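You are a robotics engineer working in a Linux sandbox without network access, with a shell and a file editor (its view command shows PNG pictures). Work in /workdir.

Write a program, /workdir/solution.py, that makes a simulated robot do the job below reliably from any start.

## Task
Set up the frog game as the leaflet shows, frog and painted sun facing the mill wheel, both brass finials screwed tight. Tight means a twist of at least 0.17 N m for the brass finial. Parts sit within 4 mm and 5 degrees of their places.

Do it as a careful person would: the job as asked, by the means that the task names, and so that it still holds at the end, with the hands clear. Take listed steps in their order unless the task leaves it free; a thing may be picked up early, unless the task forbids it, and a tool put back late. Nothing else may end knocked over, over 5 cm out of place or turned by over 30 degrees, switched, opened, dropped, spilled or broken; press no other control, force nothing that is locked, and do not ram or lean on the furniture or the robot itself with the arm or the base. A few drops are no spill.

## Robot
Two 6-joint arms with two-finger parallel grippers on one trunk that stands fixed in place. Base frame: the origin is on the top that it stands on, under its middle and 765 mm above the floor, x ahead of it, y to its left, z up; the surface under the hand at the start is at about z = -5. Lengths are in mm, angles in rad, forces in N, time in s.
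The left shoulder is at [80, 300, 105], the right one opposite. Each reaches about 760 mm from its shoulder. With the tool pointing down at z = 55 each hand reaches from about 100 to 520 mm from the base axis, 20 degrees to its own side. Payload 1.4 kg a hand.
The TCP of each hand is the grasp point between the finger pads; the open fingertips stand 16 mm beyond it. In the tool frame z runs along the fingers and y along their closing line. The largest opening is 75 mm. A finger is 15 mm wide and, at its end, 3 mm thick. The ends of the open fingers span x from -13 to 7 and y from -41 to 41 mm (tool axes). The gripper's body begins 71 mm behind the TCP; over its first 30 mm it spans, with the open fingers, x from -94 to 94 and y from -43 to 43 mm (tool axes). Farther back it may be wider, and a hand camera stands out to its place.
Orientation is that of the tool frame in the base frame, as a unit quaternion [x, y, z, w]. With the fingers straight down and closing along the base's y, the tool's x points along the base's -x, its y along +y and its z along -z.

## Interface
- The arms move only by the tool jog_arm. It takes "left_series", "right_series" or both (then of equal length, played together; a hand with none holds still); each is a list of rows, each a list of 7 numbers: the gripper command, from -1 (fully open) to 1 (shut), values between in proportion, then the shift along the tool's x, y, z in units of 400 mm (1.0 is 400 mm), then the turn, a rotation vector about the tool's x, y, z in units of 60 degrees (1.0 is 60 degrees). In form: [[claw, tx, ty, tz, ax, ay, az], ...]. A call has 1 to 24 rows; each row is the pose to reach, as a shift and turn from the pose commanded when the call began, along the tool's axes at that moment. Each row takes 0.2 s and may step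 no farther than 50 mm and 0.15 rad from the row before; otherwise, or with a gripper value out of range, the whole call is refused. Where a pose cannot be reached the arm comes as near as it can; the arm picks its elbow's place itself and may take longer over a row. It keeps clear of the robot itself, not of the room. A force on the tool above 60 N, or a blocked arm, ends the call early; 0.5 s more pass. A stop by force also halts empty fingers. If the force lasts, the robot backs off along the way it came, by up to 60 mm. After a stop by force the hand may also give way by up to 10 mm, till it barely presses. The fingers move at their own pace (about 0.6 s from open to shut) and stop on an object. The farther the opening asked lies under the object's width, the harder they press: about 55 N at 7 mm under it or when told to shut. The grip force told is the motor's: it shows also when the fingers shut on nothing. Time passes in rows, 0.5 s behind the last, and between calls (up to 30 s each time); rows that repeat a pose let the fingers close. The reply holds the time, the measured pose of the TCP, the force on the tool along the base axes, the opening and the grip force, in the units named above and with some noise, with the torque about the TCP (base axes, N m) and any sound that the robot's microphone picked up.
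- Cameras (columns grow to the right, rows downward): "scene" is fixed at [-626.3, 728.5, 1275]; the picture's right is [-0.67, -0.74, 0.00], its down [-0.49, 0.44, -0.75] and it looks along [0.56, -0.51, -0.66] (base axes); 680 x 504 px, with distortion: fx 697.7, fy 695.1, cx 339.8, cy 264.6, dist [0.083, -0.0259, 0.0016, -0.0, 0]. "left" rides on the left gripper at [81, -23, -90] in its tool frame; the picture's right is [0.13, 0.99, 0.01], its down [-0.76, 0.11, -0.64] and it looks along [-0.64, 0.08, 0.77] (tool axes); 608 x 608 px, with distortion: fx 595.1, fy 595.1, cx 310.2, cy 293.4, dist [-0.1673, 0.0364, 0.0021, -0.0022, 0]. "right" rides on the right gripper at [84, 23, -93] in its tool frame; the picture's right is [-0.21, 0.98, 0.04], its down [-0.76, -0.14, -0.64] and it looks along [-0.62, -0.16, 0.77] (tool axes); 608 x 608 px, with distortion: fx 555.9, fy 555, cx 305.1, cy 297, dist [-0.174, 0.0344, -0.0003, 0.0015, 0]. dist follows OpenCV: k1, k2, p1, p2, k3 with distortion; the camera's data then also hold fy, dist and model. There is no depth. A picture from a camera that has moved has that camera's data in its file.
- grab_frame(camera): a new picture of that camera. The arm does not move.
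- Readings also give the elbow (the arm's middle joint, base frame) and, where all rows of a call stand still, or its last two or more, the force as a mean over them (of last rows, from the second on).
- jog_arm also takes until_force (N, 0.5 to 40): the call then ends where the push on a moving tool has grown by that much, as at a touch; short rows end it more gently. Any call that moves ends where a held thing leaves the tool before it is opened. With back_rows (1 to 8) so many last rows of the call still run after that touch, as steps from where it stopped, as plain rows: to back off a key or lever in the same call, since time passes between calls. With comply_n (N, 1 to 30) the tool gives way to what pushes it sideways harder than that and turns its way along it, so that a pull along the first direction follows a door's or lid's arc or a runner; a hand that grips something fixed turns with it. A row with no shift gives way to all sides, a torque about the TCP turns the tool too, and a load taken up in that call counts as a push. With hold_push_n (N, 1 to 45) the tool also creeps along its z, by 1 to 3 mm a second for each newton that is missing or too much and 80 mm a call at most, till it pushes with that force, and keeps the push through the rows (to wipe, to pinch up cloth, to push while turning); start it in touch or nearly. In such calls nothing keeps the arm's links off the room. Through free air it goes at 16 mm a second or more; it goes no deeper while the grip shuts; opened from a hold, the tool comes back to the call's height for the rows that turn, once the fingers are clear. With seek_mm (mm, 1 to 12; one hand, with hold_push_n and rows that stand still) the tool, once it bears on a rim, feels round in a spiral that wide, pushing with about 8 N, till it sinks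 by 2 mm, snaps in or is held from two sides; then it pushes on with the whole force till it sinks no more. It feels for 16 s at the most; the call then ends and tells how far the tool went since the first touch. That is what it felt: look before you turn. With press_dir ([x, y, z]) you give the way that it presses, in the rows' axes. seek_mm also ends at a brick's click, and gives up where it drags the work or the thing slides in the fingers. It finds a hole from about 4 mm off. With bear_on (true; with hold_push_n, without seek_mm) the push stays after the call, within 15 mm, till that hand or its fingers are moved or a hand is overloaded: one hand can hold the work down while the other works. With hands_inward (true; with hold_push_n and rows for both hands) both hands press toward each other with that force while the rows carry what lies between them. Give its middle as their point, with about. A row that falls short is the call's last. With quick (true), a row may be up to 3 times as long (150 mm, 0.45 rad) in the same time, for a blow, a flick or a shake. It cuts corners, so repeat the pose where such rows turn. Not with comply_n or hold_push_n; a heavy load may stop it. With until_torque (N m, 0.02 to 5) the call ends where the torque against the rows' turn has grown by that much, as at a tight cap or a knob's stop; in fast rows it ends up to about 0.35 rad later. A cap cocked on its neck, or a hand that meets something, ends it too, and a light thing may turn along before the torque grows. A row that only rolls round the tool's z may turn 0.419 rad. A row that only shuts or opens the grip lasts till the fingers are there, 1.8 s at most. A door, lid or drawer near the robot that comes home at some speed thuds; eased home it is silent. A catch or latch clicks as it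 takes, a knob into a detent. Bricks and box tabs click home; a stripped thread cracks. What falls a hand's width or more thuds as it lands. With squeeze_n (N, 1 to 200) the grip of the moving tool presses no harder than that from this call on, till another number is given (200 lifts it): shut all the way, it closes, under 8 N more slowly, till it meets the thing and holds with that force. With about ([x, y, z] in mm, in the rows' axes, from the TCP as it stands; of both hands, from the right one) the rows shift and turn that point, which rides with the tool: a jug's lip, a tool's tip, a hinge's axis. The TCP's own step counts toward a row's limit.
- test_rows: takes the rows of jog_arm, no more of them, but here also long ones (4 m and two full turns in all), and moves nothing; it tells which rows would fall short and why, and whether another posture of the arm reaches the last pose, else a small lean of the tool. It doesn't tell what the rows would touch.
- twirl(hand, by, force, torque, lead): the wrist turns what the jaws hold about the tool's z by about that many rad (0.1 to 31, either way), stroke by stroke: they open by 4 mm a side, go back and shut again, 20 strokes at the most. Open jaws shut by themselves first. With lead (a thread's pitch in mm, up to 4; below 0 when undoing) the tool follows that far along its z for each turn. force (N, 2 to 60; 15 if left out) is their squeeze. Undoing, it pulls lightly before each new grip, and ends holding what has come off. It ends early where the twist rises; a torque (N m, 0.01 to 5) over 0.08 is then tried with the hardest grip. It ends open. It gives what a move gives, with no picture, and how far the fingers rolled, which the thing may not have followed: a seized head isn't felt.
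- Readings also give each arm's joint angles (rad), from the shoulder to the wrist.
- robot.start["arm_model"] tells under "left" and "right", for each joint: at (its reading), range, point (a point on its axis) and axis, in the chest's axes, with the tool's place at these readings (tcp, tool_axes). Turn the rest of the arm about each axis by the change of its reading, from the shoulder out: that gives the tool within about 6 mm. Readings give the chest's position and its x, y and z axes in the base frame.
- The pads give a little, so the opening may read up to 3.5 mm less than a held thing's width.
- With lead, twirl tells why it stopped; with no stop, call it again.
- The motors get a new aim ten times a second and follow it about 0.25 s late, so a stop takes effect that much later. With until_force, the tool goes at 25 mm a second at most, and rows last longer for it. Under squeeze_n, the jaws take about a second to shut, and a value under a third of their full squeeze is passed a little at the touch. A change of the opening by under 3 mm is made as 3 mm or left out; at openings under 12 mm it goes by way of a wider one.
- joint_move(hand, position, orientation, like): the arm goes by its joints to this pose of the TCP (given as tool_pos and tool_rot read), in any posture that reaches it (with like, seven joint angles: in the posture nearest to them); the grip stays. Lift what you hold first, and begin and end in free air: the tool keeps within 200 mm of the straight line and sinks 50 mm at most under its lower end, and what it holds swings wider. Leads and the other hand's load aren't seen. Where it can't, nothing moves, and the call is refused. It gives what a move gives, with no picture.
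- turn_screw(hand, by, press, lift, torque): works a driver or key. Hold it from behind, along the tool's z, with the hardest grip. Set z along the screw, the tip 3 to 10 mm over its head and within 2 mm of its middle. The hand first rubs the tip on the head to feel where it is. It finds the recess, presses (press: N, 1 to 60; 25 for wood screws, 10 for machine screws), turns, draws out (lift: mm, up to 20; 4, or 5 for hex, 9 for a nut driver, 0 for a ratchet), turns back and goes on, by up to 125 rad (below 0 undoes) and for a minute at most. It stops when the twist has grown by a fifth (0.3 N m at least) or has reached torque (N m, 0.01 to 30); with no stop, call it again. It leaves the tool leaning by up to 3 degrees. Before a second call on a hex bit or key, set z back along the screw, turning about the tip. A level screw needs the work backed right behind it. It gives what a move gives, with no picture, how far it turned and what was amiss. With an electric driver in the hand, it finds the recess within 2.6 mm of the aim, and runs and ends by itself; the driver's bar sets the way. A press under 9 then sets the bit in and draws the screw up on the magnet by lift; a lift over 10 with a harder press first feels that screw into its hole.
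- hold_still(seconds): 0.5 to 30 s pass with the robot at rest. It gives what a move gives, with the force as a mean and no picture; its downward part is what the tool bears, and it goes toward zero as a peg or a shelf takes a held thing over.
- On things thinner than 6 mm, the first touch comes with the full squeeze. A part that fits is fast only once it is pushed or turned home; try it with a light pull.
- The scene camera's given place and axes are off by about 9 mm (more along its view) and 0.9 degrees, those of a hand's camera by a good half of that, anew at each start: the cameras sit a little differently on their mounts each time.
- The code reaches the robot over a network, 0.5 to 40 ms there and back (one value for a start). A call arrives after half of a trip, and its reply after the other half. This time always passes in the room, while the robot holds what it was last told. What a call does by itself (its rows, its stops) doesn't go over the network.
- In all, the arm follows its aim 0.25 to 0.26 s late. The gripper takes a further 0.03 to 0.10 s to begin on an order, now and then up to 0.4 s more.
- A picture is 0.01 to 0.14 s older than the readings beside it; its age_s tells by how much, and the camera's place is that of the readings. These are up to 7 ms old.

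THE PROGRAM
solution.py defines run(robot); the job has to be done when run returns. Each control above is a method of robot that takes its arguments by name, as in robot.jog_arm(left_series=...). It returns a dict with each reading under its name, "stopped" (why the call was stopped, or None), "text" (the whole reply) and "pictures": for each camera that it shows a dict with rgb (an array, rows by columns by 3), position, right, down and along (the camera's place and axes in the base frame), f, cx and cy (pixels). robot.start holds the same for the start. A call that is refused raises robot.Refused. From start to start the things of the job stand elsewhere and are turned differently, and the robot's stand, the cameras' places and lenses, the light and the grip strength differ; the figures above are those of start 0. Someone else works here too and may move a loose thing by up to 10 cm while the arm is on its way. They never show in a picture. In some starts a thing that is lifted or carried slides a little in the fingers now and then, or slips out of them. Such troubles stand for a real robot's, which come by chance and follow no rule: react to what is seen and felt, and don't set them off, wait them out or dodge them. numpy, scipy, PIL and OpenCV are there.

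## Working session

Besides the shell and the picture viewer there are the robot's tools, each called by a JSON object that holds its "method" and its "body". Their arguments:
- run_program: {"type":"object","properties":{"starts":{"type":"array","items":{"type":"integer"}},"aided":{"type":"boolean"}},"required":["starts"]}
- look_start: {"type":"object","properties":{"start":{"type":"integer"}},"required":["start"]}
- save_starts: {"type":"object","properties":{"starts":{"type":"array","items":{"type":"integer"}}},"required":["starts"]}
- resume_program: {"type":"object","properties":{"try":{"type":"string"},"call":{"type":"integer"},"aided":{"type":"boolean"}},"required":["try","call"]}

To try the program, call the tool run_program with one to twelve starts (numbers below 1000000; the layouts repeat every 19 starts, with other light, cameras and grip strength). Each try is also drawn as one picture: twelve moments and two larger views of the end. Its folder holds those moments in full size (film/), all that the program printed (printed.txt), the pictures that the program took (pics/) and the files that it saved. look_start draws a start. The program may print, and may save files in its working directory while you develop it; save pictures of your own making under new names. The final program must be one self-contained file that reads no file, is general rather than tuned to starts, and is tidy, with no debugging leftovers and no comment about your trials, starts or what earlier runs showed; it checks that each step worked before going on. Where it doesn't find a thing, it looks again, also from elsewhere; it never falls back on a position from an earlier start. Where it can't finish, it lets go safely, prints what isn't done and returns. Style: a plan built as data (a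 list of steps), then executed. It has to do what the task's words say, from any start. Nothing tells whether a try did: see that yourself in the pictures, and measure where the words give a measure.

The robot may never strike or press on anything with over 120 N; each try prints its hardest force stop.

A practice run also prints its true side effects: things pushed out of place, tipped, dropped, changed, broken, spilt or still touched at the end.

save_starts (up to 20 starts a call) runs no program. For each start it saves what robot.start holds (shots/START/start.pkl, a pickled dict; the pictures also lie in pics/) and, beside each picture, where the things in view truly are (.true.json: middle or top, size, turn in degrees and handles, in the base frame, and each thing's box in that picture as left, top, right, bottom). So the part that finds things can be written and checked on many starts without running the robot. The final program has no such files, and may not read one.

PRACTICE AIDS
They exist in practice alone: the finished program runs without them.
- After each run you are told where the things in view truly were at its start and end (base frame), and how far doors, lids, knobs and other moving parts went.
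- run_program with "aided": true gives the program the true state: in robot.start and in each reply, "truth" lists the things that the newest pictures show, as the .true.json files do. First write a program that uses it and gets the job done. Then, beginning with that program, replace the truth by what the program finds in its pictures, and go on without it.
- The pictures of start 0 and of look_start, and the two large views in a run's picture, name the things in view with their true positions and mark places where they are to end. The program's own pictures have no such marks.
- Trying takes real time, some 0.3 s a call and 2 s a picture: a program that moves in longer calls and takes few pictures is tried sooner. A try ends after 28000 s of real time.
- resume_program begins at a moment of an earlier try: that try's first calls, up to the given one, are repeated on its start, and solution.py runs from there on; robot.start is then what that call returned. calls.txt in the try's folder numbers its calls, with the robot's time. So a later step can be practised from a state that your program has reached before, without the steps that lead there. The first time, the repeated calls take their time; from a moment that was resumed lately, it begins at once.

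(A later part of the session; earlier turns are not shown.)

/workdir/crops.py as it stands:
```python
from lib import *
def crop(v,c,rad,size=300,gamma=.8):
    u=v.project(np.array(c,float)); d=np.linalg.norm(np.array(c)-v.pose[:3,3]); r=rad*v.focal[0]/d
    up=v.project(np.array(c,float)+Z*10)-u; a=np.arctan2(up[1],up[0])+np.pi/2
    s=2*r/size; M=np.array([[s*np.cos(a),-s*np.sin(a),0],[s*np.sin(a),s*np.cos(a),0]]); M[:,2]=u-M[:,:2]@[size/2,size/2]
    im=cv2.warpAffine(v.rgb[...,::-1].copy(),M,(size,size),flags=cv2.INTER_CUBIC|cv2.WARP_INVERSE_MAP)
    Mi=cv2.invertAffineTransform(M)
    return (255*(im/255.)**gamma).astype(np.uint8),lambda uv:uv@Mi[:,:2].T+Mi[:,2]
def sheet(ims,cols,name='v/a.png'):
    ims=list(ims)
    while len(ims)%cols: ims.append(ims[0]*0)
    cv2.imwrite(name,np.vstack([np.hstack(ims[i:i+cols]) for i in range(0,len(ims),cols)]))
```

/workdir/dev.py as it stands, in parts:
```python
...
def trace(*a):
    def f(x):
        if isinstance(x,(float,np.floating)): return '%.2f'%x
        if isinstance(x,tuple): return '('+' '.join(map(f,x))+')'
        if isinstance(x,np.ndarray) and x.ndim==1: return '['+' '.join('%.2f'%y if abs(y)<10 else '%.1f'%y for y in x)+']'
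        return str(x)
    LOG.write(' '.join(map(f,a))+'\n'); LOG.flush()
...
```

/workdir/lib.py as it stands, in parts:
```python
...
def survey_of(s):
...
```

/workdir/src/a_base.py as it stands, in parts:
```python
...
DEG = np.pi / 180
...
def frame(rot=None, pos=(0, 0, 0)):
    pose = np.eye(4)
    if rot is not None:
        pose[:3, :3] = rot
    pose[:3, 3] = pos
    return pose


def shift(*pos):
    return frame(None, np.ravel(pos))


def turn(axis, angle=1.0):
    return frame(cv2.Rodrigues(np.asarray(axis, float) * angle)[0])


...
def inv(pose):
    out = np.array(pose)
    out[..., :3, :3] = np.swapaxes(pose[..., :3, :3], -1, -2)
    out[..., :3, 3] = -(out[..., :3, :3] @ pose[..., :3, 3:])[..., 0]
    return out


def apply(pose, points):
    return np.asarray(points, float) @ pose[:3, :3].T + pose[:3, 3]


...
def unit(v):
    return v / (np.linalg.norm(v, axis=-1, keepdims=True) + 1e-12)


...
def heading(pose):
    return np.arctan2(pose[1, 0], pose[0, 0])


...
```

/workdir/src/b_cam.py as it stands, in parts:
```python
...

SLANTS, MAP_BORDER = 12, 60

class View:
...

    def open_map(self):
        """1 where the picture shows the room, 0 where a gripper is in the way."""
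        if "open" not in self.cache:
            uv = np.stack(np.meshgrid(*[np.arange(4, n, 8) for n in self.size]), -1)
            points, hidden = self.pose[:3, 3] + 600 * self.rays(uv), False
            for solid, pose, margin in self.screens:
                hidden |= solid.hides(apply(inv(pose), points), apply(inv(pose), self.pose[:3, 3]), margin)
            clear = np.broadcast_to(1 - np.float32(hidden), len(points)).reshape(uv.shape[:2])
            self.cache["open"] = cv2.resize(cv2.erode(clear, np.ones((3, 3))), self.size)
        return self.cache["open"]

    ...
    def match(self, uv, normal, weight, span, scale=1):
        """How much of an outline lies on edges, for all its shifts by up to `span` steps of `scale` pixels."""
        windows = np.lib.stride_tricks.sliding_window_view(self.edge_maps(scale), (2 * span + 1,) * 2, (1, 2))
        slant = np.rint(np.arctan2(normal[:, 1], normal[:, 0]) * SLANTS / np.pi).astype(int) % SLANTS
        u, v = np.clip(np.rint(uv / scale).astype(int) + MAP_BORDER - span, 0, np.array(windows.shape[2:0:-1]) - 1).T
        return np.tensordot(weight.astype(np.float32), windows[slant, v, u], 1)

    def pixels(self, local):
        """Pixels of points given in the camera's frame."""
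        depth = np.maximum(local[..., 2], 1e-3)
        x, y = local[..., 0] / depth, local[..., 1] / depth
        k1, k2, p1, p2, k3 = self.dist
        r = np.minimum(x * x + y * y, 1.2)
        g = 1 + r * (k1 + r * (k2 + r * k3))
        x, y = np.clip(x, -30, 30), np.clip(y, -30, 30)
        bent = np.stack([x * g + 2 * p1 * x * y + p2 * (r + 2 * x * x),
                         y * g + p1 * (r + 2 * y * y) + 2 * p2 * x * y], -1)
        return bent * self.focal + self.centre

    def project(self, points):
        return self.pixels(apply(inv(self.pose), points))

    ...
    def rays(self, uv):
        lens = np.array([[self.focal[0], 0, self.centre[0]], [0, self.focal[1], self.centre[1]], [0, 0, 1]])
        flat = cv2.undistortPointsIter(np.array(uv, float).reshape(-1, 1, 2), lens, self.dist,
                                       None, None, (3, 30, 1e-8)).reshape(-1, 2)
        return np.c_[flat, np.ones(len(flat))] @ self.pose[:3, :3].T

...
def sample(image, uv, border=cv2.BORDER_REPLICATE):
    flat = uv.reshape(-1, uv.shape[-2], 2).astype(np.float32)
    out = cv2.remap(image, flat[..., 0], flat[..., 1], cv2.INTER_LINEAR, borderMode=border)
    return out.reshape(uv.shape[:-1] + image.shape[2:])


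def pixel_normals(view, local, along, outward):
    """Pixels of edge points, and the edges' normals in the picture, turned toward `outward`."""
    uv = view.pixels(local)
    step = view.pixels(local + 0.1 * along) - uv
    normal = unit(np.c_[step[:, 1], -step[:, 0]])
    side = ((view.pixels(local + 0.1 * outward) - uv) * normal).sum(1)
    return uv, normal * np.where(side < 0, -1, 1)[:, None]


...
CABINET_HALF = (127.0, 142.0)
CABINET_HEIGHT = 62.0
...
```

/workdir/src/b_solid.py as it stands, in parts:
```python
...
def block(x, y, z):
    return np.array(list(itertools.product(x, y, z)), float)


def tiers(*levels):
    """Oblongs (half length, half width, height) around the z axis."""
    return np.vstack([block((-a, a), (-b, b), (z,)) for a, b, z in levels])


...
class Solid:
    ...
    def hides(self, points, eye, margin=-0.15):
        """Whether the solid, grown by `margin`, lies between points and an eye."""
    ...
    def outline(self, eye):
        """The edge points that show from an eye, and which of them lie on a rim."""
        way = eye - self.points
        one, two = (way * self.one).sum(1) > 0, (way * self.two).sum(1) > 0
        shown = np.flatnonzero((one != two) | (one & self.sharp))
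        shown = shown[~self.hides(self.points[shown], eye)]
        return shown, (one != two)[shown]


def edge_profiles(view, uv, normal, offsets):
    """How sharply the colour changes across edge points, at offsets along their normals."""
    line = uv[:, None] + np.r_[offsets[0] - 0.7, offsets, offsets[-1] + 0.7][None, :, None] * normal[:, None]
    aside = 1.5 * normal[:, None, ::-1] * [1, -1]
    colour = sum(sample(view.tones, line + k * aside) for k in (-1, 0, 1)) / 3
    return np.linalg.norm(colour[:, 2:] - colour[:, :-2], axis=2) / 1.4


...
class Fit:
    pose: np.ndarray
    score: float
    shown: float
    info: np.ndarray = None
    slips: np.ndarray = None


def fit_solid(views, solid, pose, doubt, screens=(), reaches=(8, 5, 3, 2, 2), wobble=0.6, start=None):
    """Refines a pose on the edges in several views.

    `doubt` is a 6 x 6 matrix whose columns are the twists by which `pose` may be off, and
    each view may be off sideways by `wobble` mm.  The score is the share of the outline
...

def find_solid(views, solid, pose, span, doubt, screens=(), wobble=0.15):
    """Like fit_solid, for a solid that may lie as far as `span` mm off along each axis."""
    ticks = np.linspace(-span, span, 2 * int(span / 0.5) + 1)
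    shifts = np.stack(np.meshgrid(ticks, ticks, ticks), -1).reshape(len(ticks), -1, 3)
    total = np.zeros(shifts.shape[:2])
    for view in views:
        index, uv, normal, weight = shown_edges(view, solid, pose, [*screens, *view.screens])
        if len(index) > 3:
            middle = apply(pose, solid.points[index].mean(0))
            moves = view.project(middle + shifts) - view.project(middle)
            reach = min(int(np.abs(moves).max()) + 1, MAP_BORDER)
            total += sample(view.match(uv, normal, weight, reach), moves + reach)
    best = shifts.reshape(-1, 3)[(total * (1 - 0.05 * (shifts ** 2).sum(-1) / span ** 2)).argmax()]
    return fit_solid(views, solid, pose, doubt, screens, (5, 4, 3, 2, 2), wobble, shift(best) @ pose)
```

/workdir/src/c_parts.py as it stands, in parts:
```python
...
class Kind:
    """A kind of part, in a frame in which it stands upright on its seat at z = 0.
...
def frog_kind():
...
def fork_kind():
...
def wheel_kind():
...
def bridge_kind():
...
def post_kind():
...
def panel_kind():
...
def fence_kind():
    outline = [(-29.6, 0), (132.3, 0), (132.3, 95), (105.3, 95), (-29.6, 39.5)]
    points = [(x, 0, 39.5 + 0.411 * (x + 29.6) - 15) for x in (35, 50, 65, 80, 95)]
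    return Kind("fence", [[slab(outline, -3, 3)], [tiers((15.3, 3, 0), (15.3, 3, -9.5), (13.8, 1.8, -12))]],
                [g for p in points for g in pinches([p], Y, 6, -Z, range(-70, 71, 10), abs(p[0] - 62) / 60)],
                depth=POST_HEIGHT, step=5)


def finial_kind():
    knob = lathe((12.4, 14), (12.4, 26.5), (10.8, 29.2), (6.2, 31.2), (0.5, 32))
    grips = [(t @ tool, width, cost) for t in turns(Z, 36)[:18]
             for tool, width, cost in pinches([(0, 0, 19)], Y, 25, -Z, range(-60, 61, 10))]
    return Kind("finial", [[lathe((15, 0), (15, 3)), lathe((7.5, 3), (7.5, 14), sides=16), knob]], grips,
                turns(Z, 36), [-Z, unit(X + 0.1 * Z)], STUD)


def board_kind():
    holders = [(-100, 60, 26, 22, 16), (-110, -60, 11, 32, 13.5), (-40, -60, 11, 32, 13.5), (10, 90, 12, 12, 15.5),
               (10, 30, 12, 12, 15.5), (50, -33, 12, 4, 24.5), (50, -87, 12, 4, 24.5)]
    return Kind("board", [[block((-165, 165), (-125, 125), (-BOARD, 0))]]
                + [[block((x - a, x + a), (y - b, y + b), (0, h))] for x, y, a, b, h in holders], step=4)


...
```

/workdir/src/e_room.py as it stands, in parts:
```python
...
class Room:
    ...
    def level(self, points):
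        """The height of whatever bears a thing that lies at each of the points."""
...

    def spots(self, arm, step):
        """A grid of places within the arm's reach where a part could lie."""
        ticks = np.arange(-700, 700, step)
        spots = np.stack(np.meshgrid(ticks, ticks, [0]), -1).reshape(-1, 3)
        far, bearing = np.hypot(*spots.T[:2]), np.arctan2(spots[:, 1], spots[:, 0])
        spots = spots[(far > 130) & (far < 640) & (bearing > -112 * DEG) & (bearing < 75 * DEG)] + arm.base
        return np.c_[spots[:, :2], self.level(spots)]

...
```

View /workdir/v/a.png

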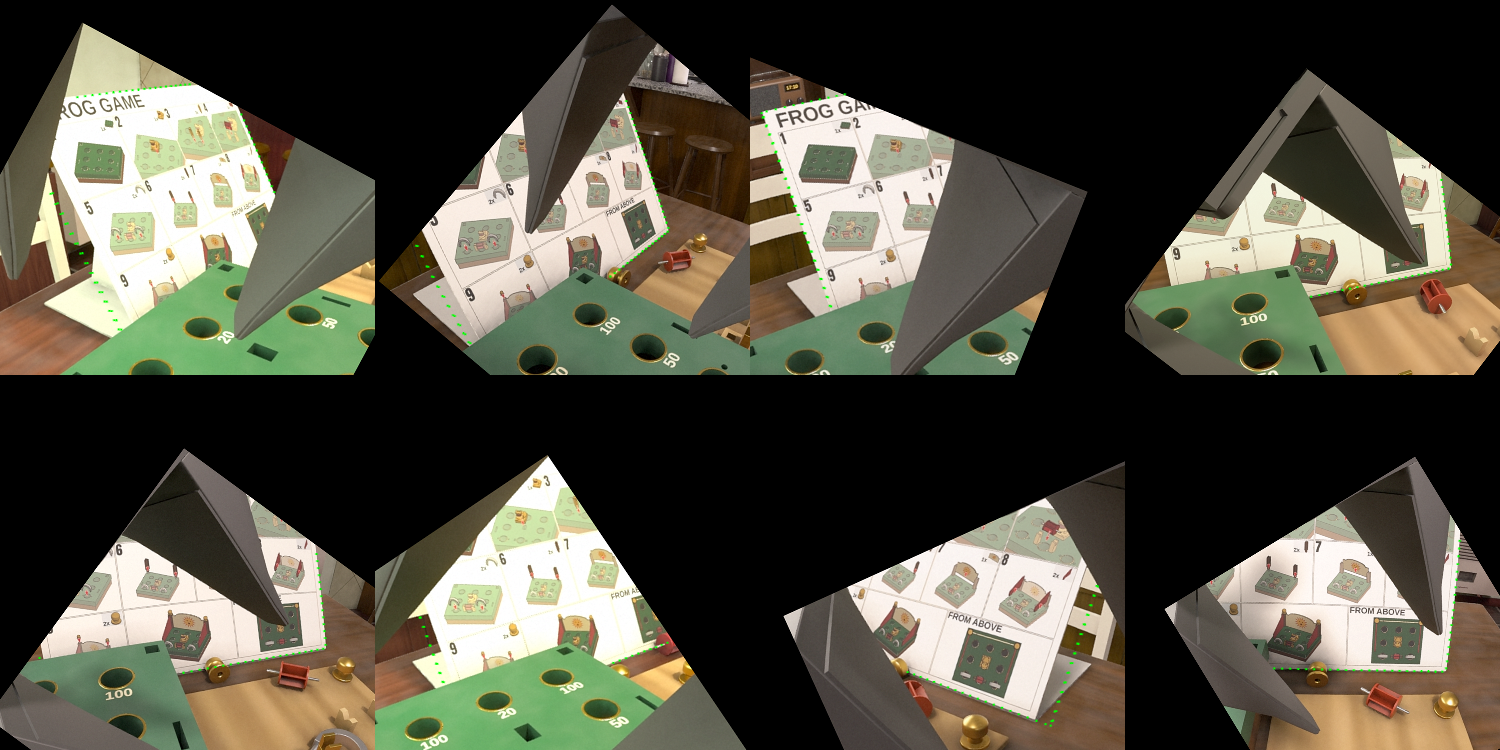

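```bash
cd /workdir; python3 - <<'E'
s=open('src/b_cam.py').read()
a=s.index('    def open_map('); b=s.index('    def pixels(')
s=s[:a]+'''    def open_map(self, screens=()):
        """0 where a gripper or one of the (solid, pose, margin) in `screens` fills the picture, else 1."""
        uv = np.stack(np.meshgrid(*[np.arange(3, n, 6) for n in self.size]), -1)
        eye = self.pose[:3, 3]
        points, clear = eye + 900 * self.rays(uv), np.ones(uv.shape[:2], np.float32)
        for solid, pose, margin in [*self.screens, *screens]:
            clear.flat[solid.hides(apply(inv(pose), points), apply(inv(pose), eye), margin)] = 0
        return cv2.resize(cv2.erode(clear, np.ones((3, 3))), self.size)

    def edge_maps(self, scale, clear=1.0):
        """For each of several directions, how much an edge across it speaks for an outline there.

        The maps have one cell for `scale` pixels, and a border of MAP_BORDER cells.
        """
        du, dv = (cv2.Sobel(self.tones, cv2.CV_32F, *order, scale=1 / 8) for order in ((1, 0), (0, 1)))
        uu, uv, vv = (cv2.transform(product, np.ones((1, 3))) for product in (du * du, du * dv, dv * dv))
        slopes = [np.sqrt(np.abs(c * c * uu + 2 * c * s * uv + s * s * vv))
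                  for c, s in np.float32([(np.cos(a), np.sin(a)) for a in np.arange(SLANTS) * np.pi / SLANTS])]
        maps = []
        for across, along in zip(slopes, slopes[SLANTS // 2:] + slopes[:SLANTS // 2]):
            crest = across / (cv2.dilate(across, np.ones((3, 3))) + 1e-6)
            edge = np.clip((across - 1.5 * along - self.grain) / (2.5 * self.grain), 0, 1) * crest * crest
            edge = cv2.GaussianBlur(cv2.dilate(edge, np.ones((scale | 1,) * 2)), (0, 0), 0.6 * scale)
            maps.append(edge[::scale, ::scale])
        chance = 0.1 + 0.8 * cv2.GaussianBlur(np.mean(maps, 0), (0, 0), 4)
        maps = (maps - chance) * np.broadcast_to(np.float32(clear), uu.shape)[::scale, ::scale]
        return np.pad(maps, [(0, 0), (MAP_BORDER,) * 2, (MAP_BORDER,) * 2])

'''+s[b:]
s=s.replace('''def pixel_normals(''','''def match(maps, uv, normal, moves):
    """The mean of the edge maps under outlines, for each of several moves of them; all in the maps' cells."""
    span = min(int(np.abs(moves).max()) + 1, MAP_BORDER // 2 - 1)
    windows = np.lib.stride_tricks.sliding_window_view(maps, (2 * span + 1,) * 2, (1, 2))
    slant = np.rint(np.arctan2(normal[..., 1], normal[..., 0]) * SLANTS / np.pi).astype(int) % SLANTS
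    corner = np.clip(np.rint(uv).astype(int) + MAP_BORDER - span, 0, np.array(windows.shape[2:0:-1]) - 1)
    du, dv = np.rint(moves.T + span).astype(int).clip(0, 2 * span)
    return windows[slant, corner[..., 1], corner[..., 0]].mean(-3)[..., dv, du]


def pixel_normals(''')
s=s.replace("SLANTS, MAP_BORDER = 12, 60","SLANTS, MAP_BORDER = 12, 52")
open('src/b_cam.py','w').write(s)

s=open('src/b_solid.py').read()
s=s.replace('''        return shown, (one != two)[shown]
''','''        return shown, (one != two)[shown]

    @functools.cache
    def sketch(self, side):
        """A fixed number of edge points, spread evenly over the outline that shows from one side."""
        side = unit(np.array(side))
        shown, rim = self.outline(self.middle + (250 + 3 * self.radius) * side)
        total = np.cumsum(self.length[shown] * np.linalg.norm(np.cross(self.along[shown], side), axis=1) * (0.5 + rim))
        return shown[np.searchsorted(total, (np.arange(48) + 0.5) / 48 * total[-1])]
''')
a=s.index('def find_solid(')
s=s[:a]+'''def sweep(view, maps, scale, solid, poses, shifts):
    """How much a view speaks for each of several poses of a solid, each shifted in several ways."""
    seen = inv(view.pose) @ poses
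    sides = np.rint(8 * unit(inv(seen)[:, :3, 3] - solid.middle)).astype(int)
    index = np.array([solid.sketch(tuple(side)) for side in sides.tolist()])
    turned = np.swapaxes(seen[:, :3, :3], 1, 2)
    local = solid.points[index] @ turned + seen[:, None, :3, 3]
    middle = local.mean((0, 1))
    moves = view.pixels(middle + shifts @ view.pose[:3, :3]) - view.pixels(middle)
    return match(maps, view.pixels(local) / scale, np.cross(local, solid.along[index] @ turned), moves / scale)


def find_solid(views, solid, poses, span, doubt, screens=(), wobble=0.15):
    """Like fit_solid, for a solid that may lie as far as `span` mm off any of several poses, along each axis."""
    poses, scale = np.reshape(poses, (-1, 4, 4)), int(span / 4) + 1
    shifts = block(*[np.linspace(-span, span, 2 * min(int(2 * span), 8) + 1)] * 3)
    total = -0.02 * (shifts ** 2).sum(1) / span ** 2 + np.zeros((len(poses), 1))
    for view in views:
        total += sweep(view, view.edge_maps(scale, view.open_map()), scale, solid, poses, shifts)
    starts = [shift(shifts[total[k].argmax()]) @ poses[k] for k in np.argsort(-total.max(1))[:4]]
    reaches = (4 * scale, 3 * scale, 3, 2, 2)
    return max((fit_solid(views, solid, start, doubt, screens, reaches, wobble) for start in starts), key=lambda f: f.weight)
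'''
s=s.replace('''    slips: np.ndarray = None
''','''    slips: np.ndarray = None

    @property
    def weight(self):
        """The score, marked down where little of the outline showed."""
        return self.score * self.shown / (self.shown + 40)
''')
open('src/b_solid.py','w').write(s)

s=open('src/c_parts.py').read()
a=s.index('def board_kind(')
s=s[:a]+'''def board_kind(name, holders):
    """A board with holders (x, y, half length, half width, height) on it."""
    return Kind(name, [[block((-165, 165), (-125, 125), (-8, 0))]]
                + [[block((x - a, x + a), (y - b, y + b), (0, h))] for x, y, a, b, h in holders], step=4)


def leaflet_kind():
    kind = Kind("leaflet", [[block((0, 3), (-210, 210), (0, 300))]], step=12)
    kind.rests = [shift(-73, 0, 1) @ turn(Y, 29 * DEG)]
    return kind


KINDS = {kind.name: kind for kind in (
    frog_kind(), fork_kind(), wheel_kind(), bridge_kind(), post_kind(), panel_kind(), fence_kind(), finial_kind(),
    Kind("cabinet", [[tiers((*CABINET_HALF, -CABINET_HEIGHT), (*CABINET_HALF, 0))]], step=10), leaflet_kind(),
    board_kind("board", [(-100, 60, 26, 22, 15.5), (-110, -60, 11, 32, 13.5), (-40, -60, 11, 32, 13.5),
                         (10, 90, 12, 12, 15.5), (10, 30, 12, 12, 15.5), (50, -33, 12, 4, 24.5), (50, -87, 12, 4, 24.5)]),
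    board_kind("rack", [(-70, -90, 18, 18, 30), (70, -90, 18, 18, 30)]))}
'''
open('src/c_parts.py','w').write(s)
E
cat > src/f_find.py <<'E'


# ---------------------------------------------------------------- finding things

TILE = 40.0


def spread(mm, degrees):
    return np.diag(np.r_[np.broadcast_to(mm, 3), np.broadcast_to(degrees, 3) * DEG])


def spread_about(axes, doubt):
    """A doubt that holds along and about `axes`, which is a pose in the thing's own frame."""
    rot = axes[:3, :3]
    return np.block([[rot, np.cross(axes[:3, 3], rot.T).T], [np.zeros((3, 3)), rot]]) @ doubt


def lying_doubt(kind, pose, mm, degrees):
    """A doubt along the room's axes, about the middle of a thing."""
    return spread_about(inv(pose) @ shift(apply(pose, kind.solid.middle)), spread(mm, degrees))


def ways_to_lie(kind, yaws=None):
    """Poses on the ground at the origin, turned in steps that move the outline by a few mm."""
    poses = []
    for rest in kind.rests:
        reach = np.linalg.norm(apply(rest, kind.solid.corners)[:, :2], axis=1).max()
        alike = sum((rest @ twin @ inv(rest))[2, 2] > 0.999 for twin in kind.twins)
        low, high = yaws or (0, 2 * np.pi / alike)
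        poses += [turn(Z, yaw) @ rest for yaw in np.linspace(low, high, int((high - low) * reach / 8) + 2)[:-1]]
    return np.array(poses)


def search(room, views, kind, spots, count, scale=3, yaws=None):
    """The likeliest poses of things of a kind, on the tiles round some spots."""
    poses = ways_to_lie(kind, yaws)
    screens = [(t.kind.solid, t.pose, 1.0) for t in room.things if t.kind.name not in ("cabinet", "board", "rack")]
    clear = [view.open_map(screens) for view in views]
    maps = [view.edge_maps(scale, c) for view, c in zip(views, clear)]
    ticks = np.arange(-TILE / 2, TILE / 2, 2.5)
    around = kind.solid.radius * 0.5 * block((-1, 0, 1), (-1, 0, 1), (0,)) + apply(poses[0], kind.solid.middle)
    shown = np.array([sample(c, view.project(spots[:, None] + around), cv2.BORDER_CONSTANT).mean(1)
                      * room.bare(view.pose[:3, 3], spots + 25 * Z)
                      * np.minimum(1, 380 / np.linalg.norm(view.pose[:3, 3] - spots, axis=1))
                      for view, c in zip(views, clear)])
    found = []
    for spot, share in zip(spots, shown.T):
        best = [k for k in np.argsort(-share)[:5] if share[k] > 0.2]
        if len(best) > 1:
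            shifts = block(ticks, ticks, (0,))
            shifts[:, 2] = room.level(spot + shifts) - spot[2]
            total = sum(sweep(views[k], maps[k], scale, kind.solid, shift(spot) @ poses, shifts) for k in best)
            for k in np.argsort(-total.max(1))[:3]:
                found.append((total[k].max() / (len(best) + 1), shift(spot + shifts[total[k].argmax()]) @ poses[k]))
    return sorted(found, key=lambda f: -f[0])[:count]
E
python3 - <<'E'
s=open('/workdir/src/e_room.py').read()
s=s.replace('''    def spots(self''','''    def bare(self, eye, points):
        """Whether the points show from an eye past the big things."""
        return ~np.any([t.kind.solid.hides(apply(inv(t.pose), points), apply(inv(t.pose), eye))
                        for t in self.things if t.kind.solid.radius > 80], 0)

    def spots(self''')
open('/workdir/src/e_room.py','w').write(s)
E
cat > t16.py <<'E'
from mfit import *
for s in map(int,sys.argv[1:]):
    w,V,T,W=survey_of(s); room=w.room; R=w.right; h=heading(w.cabinet.pose)
    for name in ('leaflet','board','rack'):
        K=KINDS[name]; t0=time.time(); sp=room.spots(R,TILE); sp[:,2]=room.table
        if name=='leaflet': sp=sp[sp[:,0]>350]+[120,0,0]
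        F=search(room,V,K,sp,6,6,(h-.35,h+.35)); t1=time.time(); c=apply(W,T[name][0]['centre']); out=[]
        for sc,P in F:
            f=fit_solid(V,K.solid,P,lying_doubt(K,P,(8,8,1.5),(.2,.2,3)),w.screens(),(20,14,9,6,4,3,2),1.2); out.append((sc,np.linalg.norm((apply(P,K.solid.middle)-c)[:2]),f.score,np.linalg.norm((apply(f.pose,K.solid.middle)-c)[:2])))
        trace(s,name,t1-t0,time.time()-t1,*out)
E
python3 t16.py 3 8 14
```

```text
3 leaflet 2.31 0.85 (0.08 261.60 0.47 266.75) (0.08 288.19 0.50 287.60) (0.08 319.44 0.45 319.97) (0.07 294.87 0.51 291.38) (0.07 305.83 0.47 308.27) (0.07 107.08 0.46 111.09)
3 board 2.80 2.36 (0.16 2.83 0.75 3.16) (0.15 4.38 0.75 3.17) (0.14 2.83 0.75 3.17) (0.10 17.71 0.71 2.97) (0.10 10.37 0.72 2.74) (0.10 10.37 0.72 2.75)
3 rack 2.56 1.75 (0.10 846.73 0.43 849.14) (0.10 848.08 0.39 849.73) (0.10 844.05 0.43 849.03) (0.10 848.08 0.39 848.34) (0.10 603.58 0.43 596.95) (0.10 848.72 0.40 852.16)
8 leaflet 1.92 0.85 (0.12 19.82 0.85 21.43) (0.12 26.90 0.85 22.36) (0.12 19.83 0.85 21.50) (0.11 112.13 0.70 111.37) (0.11 113.37 0.71 111.01) (0.10 206.29 0.56 205.86)
8 board 2.59 2.38 (0.21 5.71 0.68 0.76) (0.21 5.71 0.69 0.64) (0.18 8.03 0.68 1.12) (0.13 40.36 0.43 46.95) (0.12 14.62 0.68 1.10) (0.12 45.11 0.43 47.35)
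8 rack 2.37 1.79 (0.17 585.02 0.59 588.71) (0.17 587.47 0.62 589.91) (0.17 587.81 0.49 592.76) (0.16 588.06 0.50 591.87) (0.15 579.93 0.59 588.60) (0.14 587.33 0.49 588.05)
14 leaflet 1.88 0.75 (0.11 429.24 0.52 432.46) (0.11 426.09 0.51 430.72) (0.11 431.15 0.44 435.95) (0.09 420.87 0.32 418.56) (0.09 175.65 0.49 170.54) (0.09 175.69 0.33 173.37)
14 board 2.12 2.15 (0.16 4.31 0.75 2.59) (0.16 3.14 0.75 2.59) (0.16 1.63 0.75 2.58) (0.15 5.88 0.74 2.63) (0.13 6.46 0.75 2.59) (0.13 5.43 0.75 2.60)
14 rack 2.20 1.64 (0.12 4.49 0.59 3.60) (0.11 561.37 0.59 562.25) (0.11 562.06 0.60 562.45) (0.11 562.06 0.58 562.19) (0.11 563.80 0.58 562.63) (0.10 558.63 0.48 560.62)
```

```bash
cd /workdir && ls && wc -l src/*.py dev.py && cat src/a_base.py src/b_cam.py
```

```text
__pycache__
b.sh
ba.pkl
ba.py
cabfit.py
cam.py
crops.py
dev.py
ex1.py
ex10.py
ex11.py
ex12.py
ex2.py
ex3.py
ex4.py
ex5.py
ex6.py
ex7.py
ex8.py
ex9.py
exhead.py
fitall.py
frogpose.pkl
kcal.py
kcal2.py
kcal3.py
kin.py
lib.py
mfit.py
mont.py
pics
runs
shots
sim.py
solution.py
src
start0
sv
t1.py
t10.py
t11.py
t12.py
t13.py
t14.py
t15.py
t16.py
t2.py
t3.py
t4.py
t5.py
t6.py
t7.py
t8.py
t9.py
tab.py
tr.py
v
vw.py
  100 src/a_base.py
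  257 src/b_cam.py
  207 src/b_solid.py
  181 src/c_parts.py
  276 src/d_arm.py
  259 src/e_room.py
   55 src/f_find.py
  325 src/g_job.py
  100 dev.py
 1760 total
"""Sets up the frog game in the leaflet's order.

Lengths are in mm, angles in rad, poses are 4 x 4 matrices.  The cabinet's frame has its
origin in the middle of the green top, x away from the robot and z up.
"""
import copy
import functools
import itertools
from dataclasses import dataclass, field

import cv2
import numpy as np
from scipy.optimize import least_squares
from scipy.sparse.csgraph import dijkstra
from scipy.spatial import ConvexHull
from scipy.spatial.distance import cdist
from scipy.spatial.transform import Rotation

X, Y, Z = np.eye(3)
DEG = np.pi / 180


class Trouble(Exception):
    """A step could not be done as planned."""


# ---------------------------------------------------------------- poses

def frame(rot=None, pos=(0, 0, 0)):
    pose = np.eye(4)
    if rot is not None:
        pose[:3, :3] = rot
    pose[:3, 3] = pos
    return pose


def shift(*pos):
    return frame(None, np.ravel(pos))


def turn(axis, angle=1.0):
    return frame(cv2.Rodrigues(np.asarray(axis, float) * angle)[0])


def twist(v):
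    """The pose of a shift v[:3] and a rotation vector v[3:]."""
    return frame(cv2.Rodrigues(np.array(v[3:6], float))[0], v[:3])


def rotvec(pose):
    return Rotation.from_matrix(pose[..., :3, :3]).as_rotvec()


def inv(pose):
    out = np.array(pose)
    out[..., :3, :3] = np.swapaxes(pose[..., :3, :3], -1, -2)
    out[..., :3, 3] = -(out[..., :3, :3] @ pose[..., :3, 3:])[..., 0]
    return out


def apply(pose, points):
    return np.asarray(points, float) @ pose[:3, :3].T + pose[:3, 3]


def about(point, pose):
    """The motion `pose`, carried out about `point`."""
    return shift(point) @ pose @ shift(-np.asarray(point))


def unit(v):
    return v / (np.linalg.norm(v, axis=-1, keepdims=True) + 1e-12)


def gap(a, b):
    """Distance and angle between two poses."""
    return np.linalg.norm(a[:3, 3] - b[:3, 3]), np.linalg.norm(rotvec(inv(a) @ b))


def between(a, b, u):
    return frame((a @ turn(rotvec(inv(a) @ b), u))[:3, :3], a[:3, 3] + u * (b[:3, 3] - a[:3, 3]))


def heading(pose):
    return np.arctan2(pose[1, 0], pose[0, 0])


def tool_rot(yaw, pitch, roll=0.0):
    """A tool that points down, pitched toward the direction `yaw`."""
    return turn(Z, yaw) @ turn(Y, np.pi - pitch) @ turn(Z, roll)


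def spins(axis, angles):
    """Rotations about the axis 0, 1 or 2 for a whole array of angles."""
    out = np.tile(np.eye(4), np.shape(angles) + (1, 1))
    i, j = (axis + 1) % 3, (axis + 2) % 3
    out[..., i, i] = out[..., j, j] = np.cos(angles)
    out[..., j, i] = np.sin(angles)
    out[..., i, j] = -np.sin(angles)
    return out


# ---------------------------------------------------------------- pictures

SLANTS, MAP_BORDER = 12, 52


class View:
    """One picture with its lens and the best known pose of its camera."""

    def __init__(self, picture, arm=None):
        self.rgb = np.asarray(picture["rgb"])
        self.size = np.array(self.rgb.shape[1::-1])
        self.focal = np.array([picture["f"], picture.get("fy", picture["f"])])
        self.centre = np.array([picture["cx"], picture["cy"]])
        self.dist = np.array(picture.get("dist", np.zeros(5)), float)
        axes = np.array([picture["right"], picture["down"], picture["along"]]).T
        self.told = frame(Rotation.from_matrix(axes).as_matrix(), picture["position"])
        self.pose = self.told
        self.arm = arm
        self.joints = self.lash = None
        self.width = 75.0
        self.on_cabinet = None
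        self.screens = []
        self.cache = {}

    @property
    def image(self):
        if "image" not in self.cache:
            self.cache["image"] = cv2.GaussianBlur(self.rgb.astype(np.float32) / 255, (0, 0), 0.8)
        return self.cache["image"]

    @property
    def tones(self):
        """Brightness and two hues, on scales on which light and shade count little."""
        if "tones" not in self.cache:
            mix = np.array([[0.33, 0.33, 0.33], [0.7, -0.7, 0], [0.35, 0.35, -0.7]], np.float32)
            self.cache["tones"] = np.log(self.image + 0.12) @ mix.T
        return self.cache["tones"]

    @property
    def grain(self):
        """The slope of the tones that noise alone gives."""
        if "grain" not in self.cache:
            steps = np.linalg.norm(self.tones[::4, 2:] - self.tones[::4, :-2], axis=2) / 2
            self.cache["grain"] = 0.004 + float(np.median(steps))
        return self.cache["grain"]

    def open_map(self, screens=()):
        """0 where a gripper or one of the (solid, pose, margin) in `screens` fills the picture, else 1."""
        uv = np.stack(np.meshgrid(*[np.arange(3, n, 6) for n in self.size]), -1)
        eye = self.pose[:3, 3]
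        points, clear = eye + 900 * self.rays(uv), np.ones(uv.shape[:2], np.float32)
        for solid, pose, margin in [*self.screens, *screens]:
            clear.flat[solid.hides(apply(inv(pose), points), apply(inv(pose), eye), margin)] = 0
        return cv2.resize(cv2.erode(clear, np.ones((3, 3))), self.size)

    def edge_maps(self, scale, clear=1.0):
        """For each of several directions, how much an edge across it speaks for an outline there.

        The maps have one cell for `scale` pixels, and a border of MAP_BORDER cells.
        """
        du, dv = (cv2.Sobel(self.tones, cv2.CV_32F, *order, scale=1 / 8) for order in ((1, 0), (0, 1)))
        uu, uv, vv = (cv2.transform(product, np.ones((1, 3))) for product in (du * du, du * dv, dv * dv))
        slopes = [np.sqrt(np.abs(c * c * uu + 2 * c * s * uv + s * s * vv))
                  for c, s in np.float32([(np.cos(a), np.sin(a)) for a in np.arange(SLANTS) * np.pi / SLANTS])]
        maps = []
        for across, along in zip(slopes, slopes[SLANTS // 2:] + slopes[:SLANTS // 2]):
            crest = across / (cv2.dilate(across, np.ones((3, 3))) + 1e-6)
            edge = np.clip((across - 1.5 * along - self.grain) / (2.5 * self.grain), 0, 1) * crest * crest
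            edge = cv2.GaussianBlur(cv2.dilate(edge, np.ones((scale | 1,) * 2)), (0, 0), 0.6 * scale)
            maps.append(edge[::scale, ::scale])
        chance = 0.1 + 0.8 * cv2.GaussianBlur(np.mean(maps, 0), (0, 0), 4)
        maps = (maps - chance) * np.broadcast_to(np.float32(clear), uu.shape)[::scale, ::scale]
        return np.pad(maps, [(0, 0), (MAP_BORDER,) * 2, (MAP_BORDER,) * 2])

    def pixels(self, local):
        """Pixels of points given in the camera's frame."""
        depth = np.maximum(local[..., 2], 1e-3)
        x, y = local[..., 0] / depth, local[..., 1] / depth
        k1, k2, p1, p2, k3 = self.dist
        r = np.minimum(x * x + y * y, 1.2)
        g = 1 + r * (k1 + r * (k2 + r * k3))
        x, y = np.clip(x, -30, 30), np.clip(y, -30, 30)
        bent = np.stack([x * g + 2 * p1 * x * y + p2 * (r + 2 * x * x),
                         y * g + p1 * (r + 2 * y * y) + 2 * p2 * x * y], -1)
        return bent * self.focal + self.centre

    def project(self, points):
        return self.pixels(apply(inv(self.pose), points))

    def inside(self, uv, border=3):
        return (uv > border).all(-1) & (uv < self.size - 1 - border).all(-1)

    def rays(self, uv):
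        lens = np.array([[self.focal[0], 0, self.centre[0]], [0, self.focal[1], self.centre[1]], [0, 0, 1]])
        flat = cv2.undistortPointsIter(np.array(uv, float).reshape(-1, 1, 2), lens, self.dist,
                                       None, None, (3, 30, 1e-8)).reshape(-1, 2)
        return np.c_[flat, np.ones(len(flat))] @ self.pose[:3, :3].T

    def on_level(self, uv, z):
        rays = self.rays(uv)
        return self.pose[:3, 3] + rays * ((z - self.pose[2, 3]) / np.minimum(rays[:, 2], -1e-3))[:, None]


def sample(image, uv, border=cv2.BORDER_REPLICATE):
    flat = uv.reshape(-1, uv.shape[-2], 2).astype(np.float32)
    out = cv2.remap(image, flat[..., 0], flat[..., 1], cv2.INTER_LINEAR, borderMode=border)
    return out.reshape(uv.shape[:-1] + image.shape[2:])


def match(maps, uv, normal, moves):
    """The mean of the edge maps under outlines, for each of several moves of them; all in the maps' cells."""
    span = min(int(np.abs(moves).max()) + 1, MAP_BORDER // 2 - 1)
    windows = np.lib.stride_tricks.sliding_window_view(maps, (2 * span + 1,) * 2, (1, 2))
    slant = np.rint(np.arctan2(normal[..., 1], normal[..., 0]) * SLANTS / np.pi).astype(int) % SLANTS
    corner = np.clip(np.rint(uv).astype(int) + MAP_BORDER - span, 0, np.array(windows.shape[2:0:-1]) - 1)
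    du, dv = np.rint(moves.T + span).astype(int).clip(0, 2 * span)
    return windows[slant, corner[..., 1], corner[..., 0]].mean(-3)[..., dv, du]


def pixel_normals(view, local, along, outward):
    """Pixels of edge points, and the edges' normals in the picture, turned toward `outward`."""
    uv = view.pixels(local)
    step = view.pixels(local + 0.1 * along) - uv
    normal = unit(np.c_[step[:, 1], -step[:, 0]])
    side = ((view.pixels(local + 0.1 * outward) - uv) * normal).sum(1)
    return uv, normal * np.where(side < 0, -1, 1)[:, None]


def pose_jacobian(view, local, normal):
    """How far the pixels move along `normal` with a small twist in the camera's frame."""
    uv = view.pixels(local)
    grad = np.stack([((view.pixels(local + 0.01 * e) - uv) * normal).sum(1) for e in np.eye(3)], 1) / 0.01
    return np.c_[grad, np.cross(local, grad)]


def peak(strength, offsets, weight):
    """The strongest weighted peak of each row: its offset, to a fraction of a pixel, and height."""
    inner = strength[:, 1:-1]
    tops = (inner >= strength[:, :-2]) & (inner >= strength[:, 2:])
    i = (inner * tops * weight[..., 1:-1]).argmax(1) + 1
    rows = np.arange(len(i))
    a, b, c = strength[rows, i - 1], strength[rows, i], strength[rows, i + 1]
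    fine = np.clip(0.5 * (a - c) / (a - 2 * b + c - 1e-9), -1, 1) * (offsets[1] - offsets[0])
    return offsets[i] + fine, b * tops[rows, i - 1], i


# ---------------------------------------------------------------- the cabinet

CABINET_HALF = (127.0, 142.0)
CABINET_HEIGHT = 62.0
RINGS = [(-85, -80), (-85, 0), (-85, 80), (-10, -80), (-10, 80), (65, -80), (65, 0), (65, 80)]


def cabinet_edges():
    """Points on the edges of the top, their outward normals and their kind."""
    rows = []

    def circle(x, y, r, z, count, kind):
        for a in np.arange(count) * 2 * np.pi / count:
            rows.append((x + r * np.cos(a), y + r * np.sin(a), z, np.cos(a), np.sin(a), 0, kind))

    def oblong(x, y, a, b, count, kind):
        for side, u in itertools.product((-1, 1), (np.arange(count) + 0.5) / count * 1.6 - 0.8):
            rows.append((x + u * a, y + side * b, 0, 0, side, 0, kind))
            rows.append((x + side * a, y + u * b, 0, side, 0, 0, kind))

    for x, y in RINGS:
        circle(x, y, 19.3, 0, 28, 1)
        circle(x, y, 16.7, 0.35, 28, 2)
    oblong(0, 0, 12.05, 8.1, 7, 0)
    for side in (-1, 1):
        oblong(-85, 27 * side, 5.1, 4.1, 4, 0)
        oblong(-30, 125 * side, 15.85, 3.35, 6, 0)
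        oblong(110, 125 * side, 8.05, 8.05, 6, 0)
        for y in (56, 104):
            circle(-85, y * side, 3.2, 0, 10, 0)
    oblong(0, 0, *CABINET_HALF, 40, 3)
    rows = np.array(rows, float)
    return rows[:, :3], rows[:, 3:6], rows[:, 6].astype(int)


CABINET_EDGES = cabinet_edges()


def fit_cabinet(view, seen, reaches, doubt=(30.0, 0.1), bare=True):
    """Refines `seen`, the cabinet's pose in the camera's frame, on the `bare` edges of its top.

    The camera may be off by `doubt` (mm, rad).  Gives the pose, the count of edge points
    that agree and the count in view.
    """
    points, outward, kind = CABINET_EDGES
    prior, first, off = np.diag(np.repeat(doubt, 3) ** -2.0), seen, np.zeros(6)
    for reach in reaches:
        local = apply(seen, points)
        uv, normal = pixel_normals(view, local, np.cross(Z, outward) @ seen[:3, :3].T, outward @ seen[:3, :3].T)
        shown = view.inside(uv) & (local[:, 2] > 30) & bare
        offsets = np.arange(-reach - 1, reach + 1.01, 0.5)
        line = sample(view.image, uv[:, None] + offsets[None, :, None] * normal[:, None])
        step, level = line[:, 2:] - line[:, :-2], line[:, 1:-1].mean(2) + 0.15
        strength = np.choose(kind[:, None], [step[..., 1], 0.6 * step[..., 1] - step[..., 0], step[..., 0],
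                                             np.linalg.norm(step, axis=2)]).clip(0)
        found, height, i = peak(strength, offsets[1:-1], np.exp(-0.8 * (offsets[1:-1] / reach) ** 2))
        trust = np.clip(height / level[np.arange(len(i)), i] / 0.08, 0, 1) ** 2 * shown
        target = uv + found[:, None] * normal
        for _ in range(3):
            local = apply(seen, points)
            miss = ((view.pixels(local) - target) * normal).sum(1) * shown
            jac = pose_jacobian(view, local, normal) * shown[:, None]
            weight = trust / (1 + (4 * miss / reach) ** 2) * 2 / reach
            off = off - np.linalg.solve((jac.T * weight) @ jac + prior, (jac.T * weight) @ miss + prior @ off)
            seen = twist(off) @ first
    return seen, (trust * (np.abs(miss) < 0.9)).sum(), shown.sum()


def green_patch(view, level):
    """The middle of the green patch that is most like the cabinet's top, or None."""
    grid = np.stack(np.meshgrid(np.arange(100, 700, 4.0), np.arange(-600, 300, 4.0), [level]), -1)[:, :, 0]
    r, g, b = np.moveaxis(sample(view.image, view.project(grid), cv2.BORDER_CONSTANT), -1, 0)
    green = np.clip((g - np.maximum(r, b)) / (g + 0.05) / 0.06, 0, 1)
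    share = cv2.GaussianBlur(cv2.blur(green, (64, 71), borderType=cv2.BORDER_CONSTANT), (0, 0), 3)
    return grid.reshape(-1, 3)[share.argmax()] if share.max() > 0.1 else None


def guess_cabinet(view, seen, span=230):
    """Poses of the cabinet that fit the dark score holes, given only a rough pose `seen`."""
    ticks = np.arange(-span, span, 1.0)
    local = apply(seen, np.stack([*np.meshgrid(ticks, ticks), np.zeros((len(ticks),) * 2)], -1))
    uv = view.pixels(local)
    uv[local[..., 2] < 40] = -9
    flat = np.log(sample(view.image[..., 1], uv, cv2.BORDER_CONSTANT) + 0.06)
    soft = cv2.GaussianBlur(flat, (0, 0), 3)
    around = np.sort([np.roll(soft, (int(25 * np.sin(a)), int(25 * np.cos(a))), (0, 1))
                      for a in np.arange(12) * np.pi / 6], 0)
    dark = around[2] - cv2.GaussianBlur(flat, (0, 0), 5)
    spots = np.argwhere((dark == cv2.dilate(dark, np.ones((31, 31)))) & (dark > 0.2))
    spots = spots[np.argsort(-dark[tuple(spots.T)])[:12]]
    holes = spots[:, 1] - span + 1j * (spots[:, 0] - span)
    model = np.array([x + 1j * y for x, y in RINGS])
    matches = set()
    for (i, j), (a, b) in itertools.product(itertools.combinations(range(len(holes)), 2),
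                                            itertools.permutations(range(len(model)), 2)):
        ratio = (holes[i] - holes[j]) / (model[a] - model[b])
        if abs(np.log(ratio)) < 0.4:
            apart = np.abs((ratio * (model - model[a]) + holes[i])[:, None] - holes)
            matches.add(tuple((m, apart[m].argmin()) for m in range(len(model)) if apart[m].min() < 18))
    guesses = []
    for match in sorted(matches, key=lambda m: (-len(m), m))[:8]:
        points = np.array([(*RINGS[m], 0) for m, _ in match])
        target = np.array([uv[tuple(spots[h])] for _, h in match])

        def misses(v):
            return np.r_[(view.pixels(apply(seen @ twist(v), points)) - target).ravel() / 2, v[:3] / 60, v[3:] / 0.1]

        guesses.append(seen @ twist(least_squares(misses, np.zeros(6)).x))
    return guesses
```

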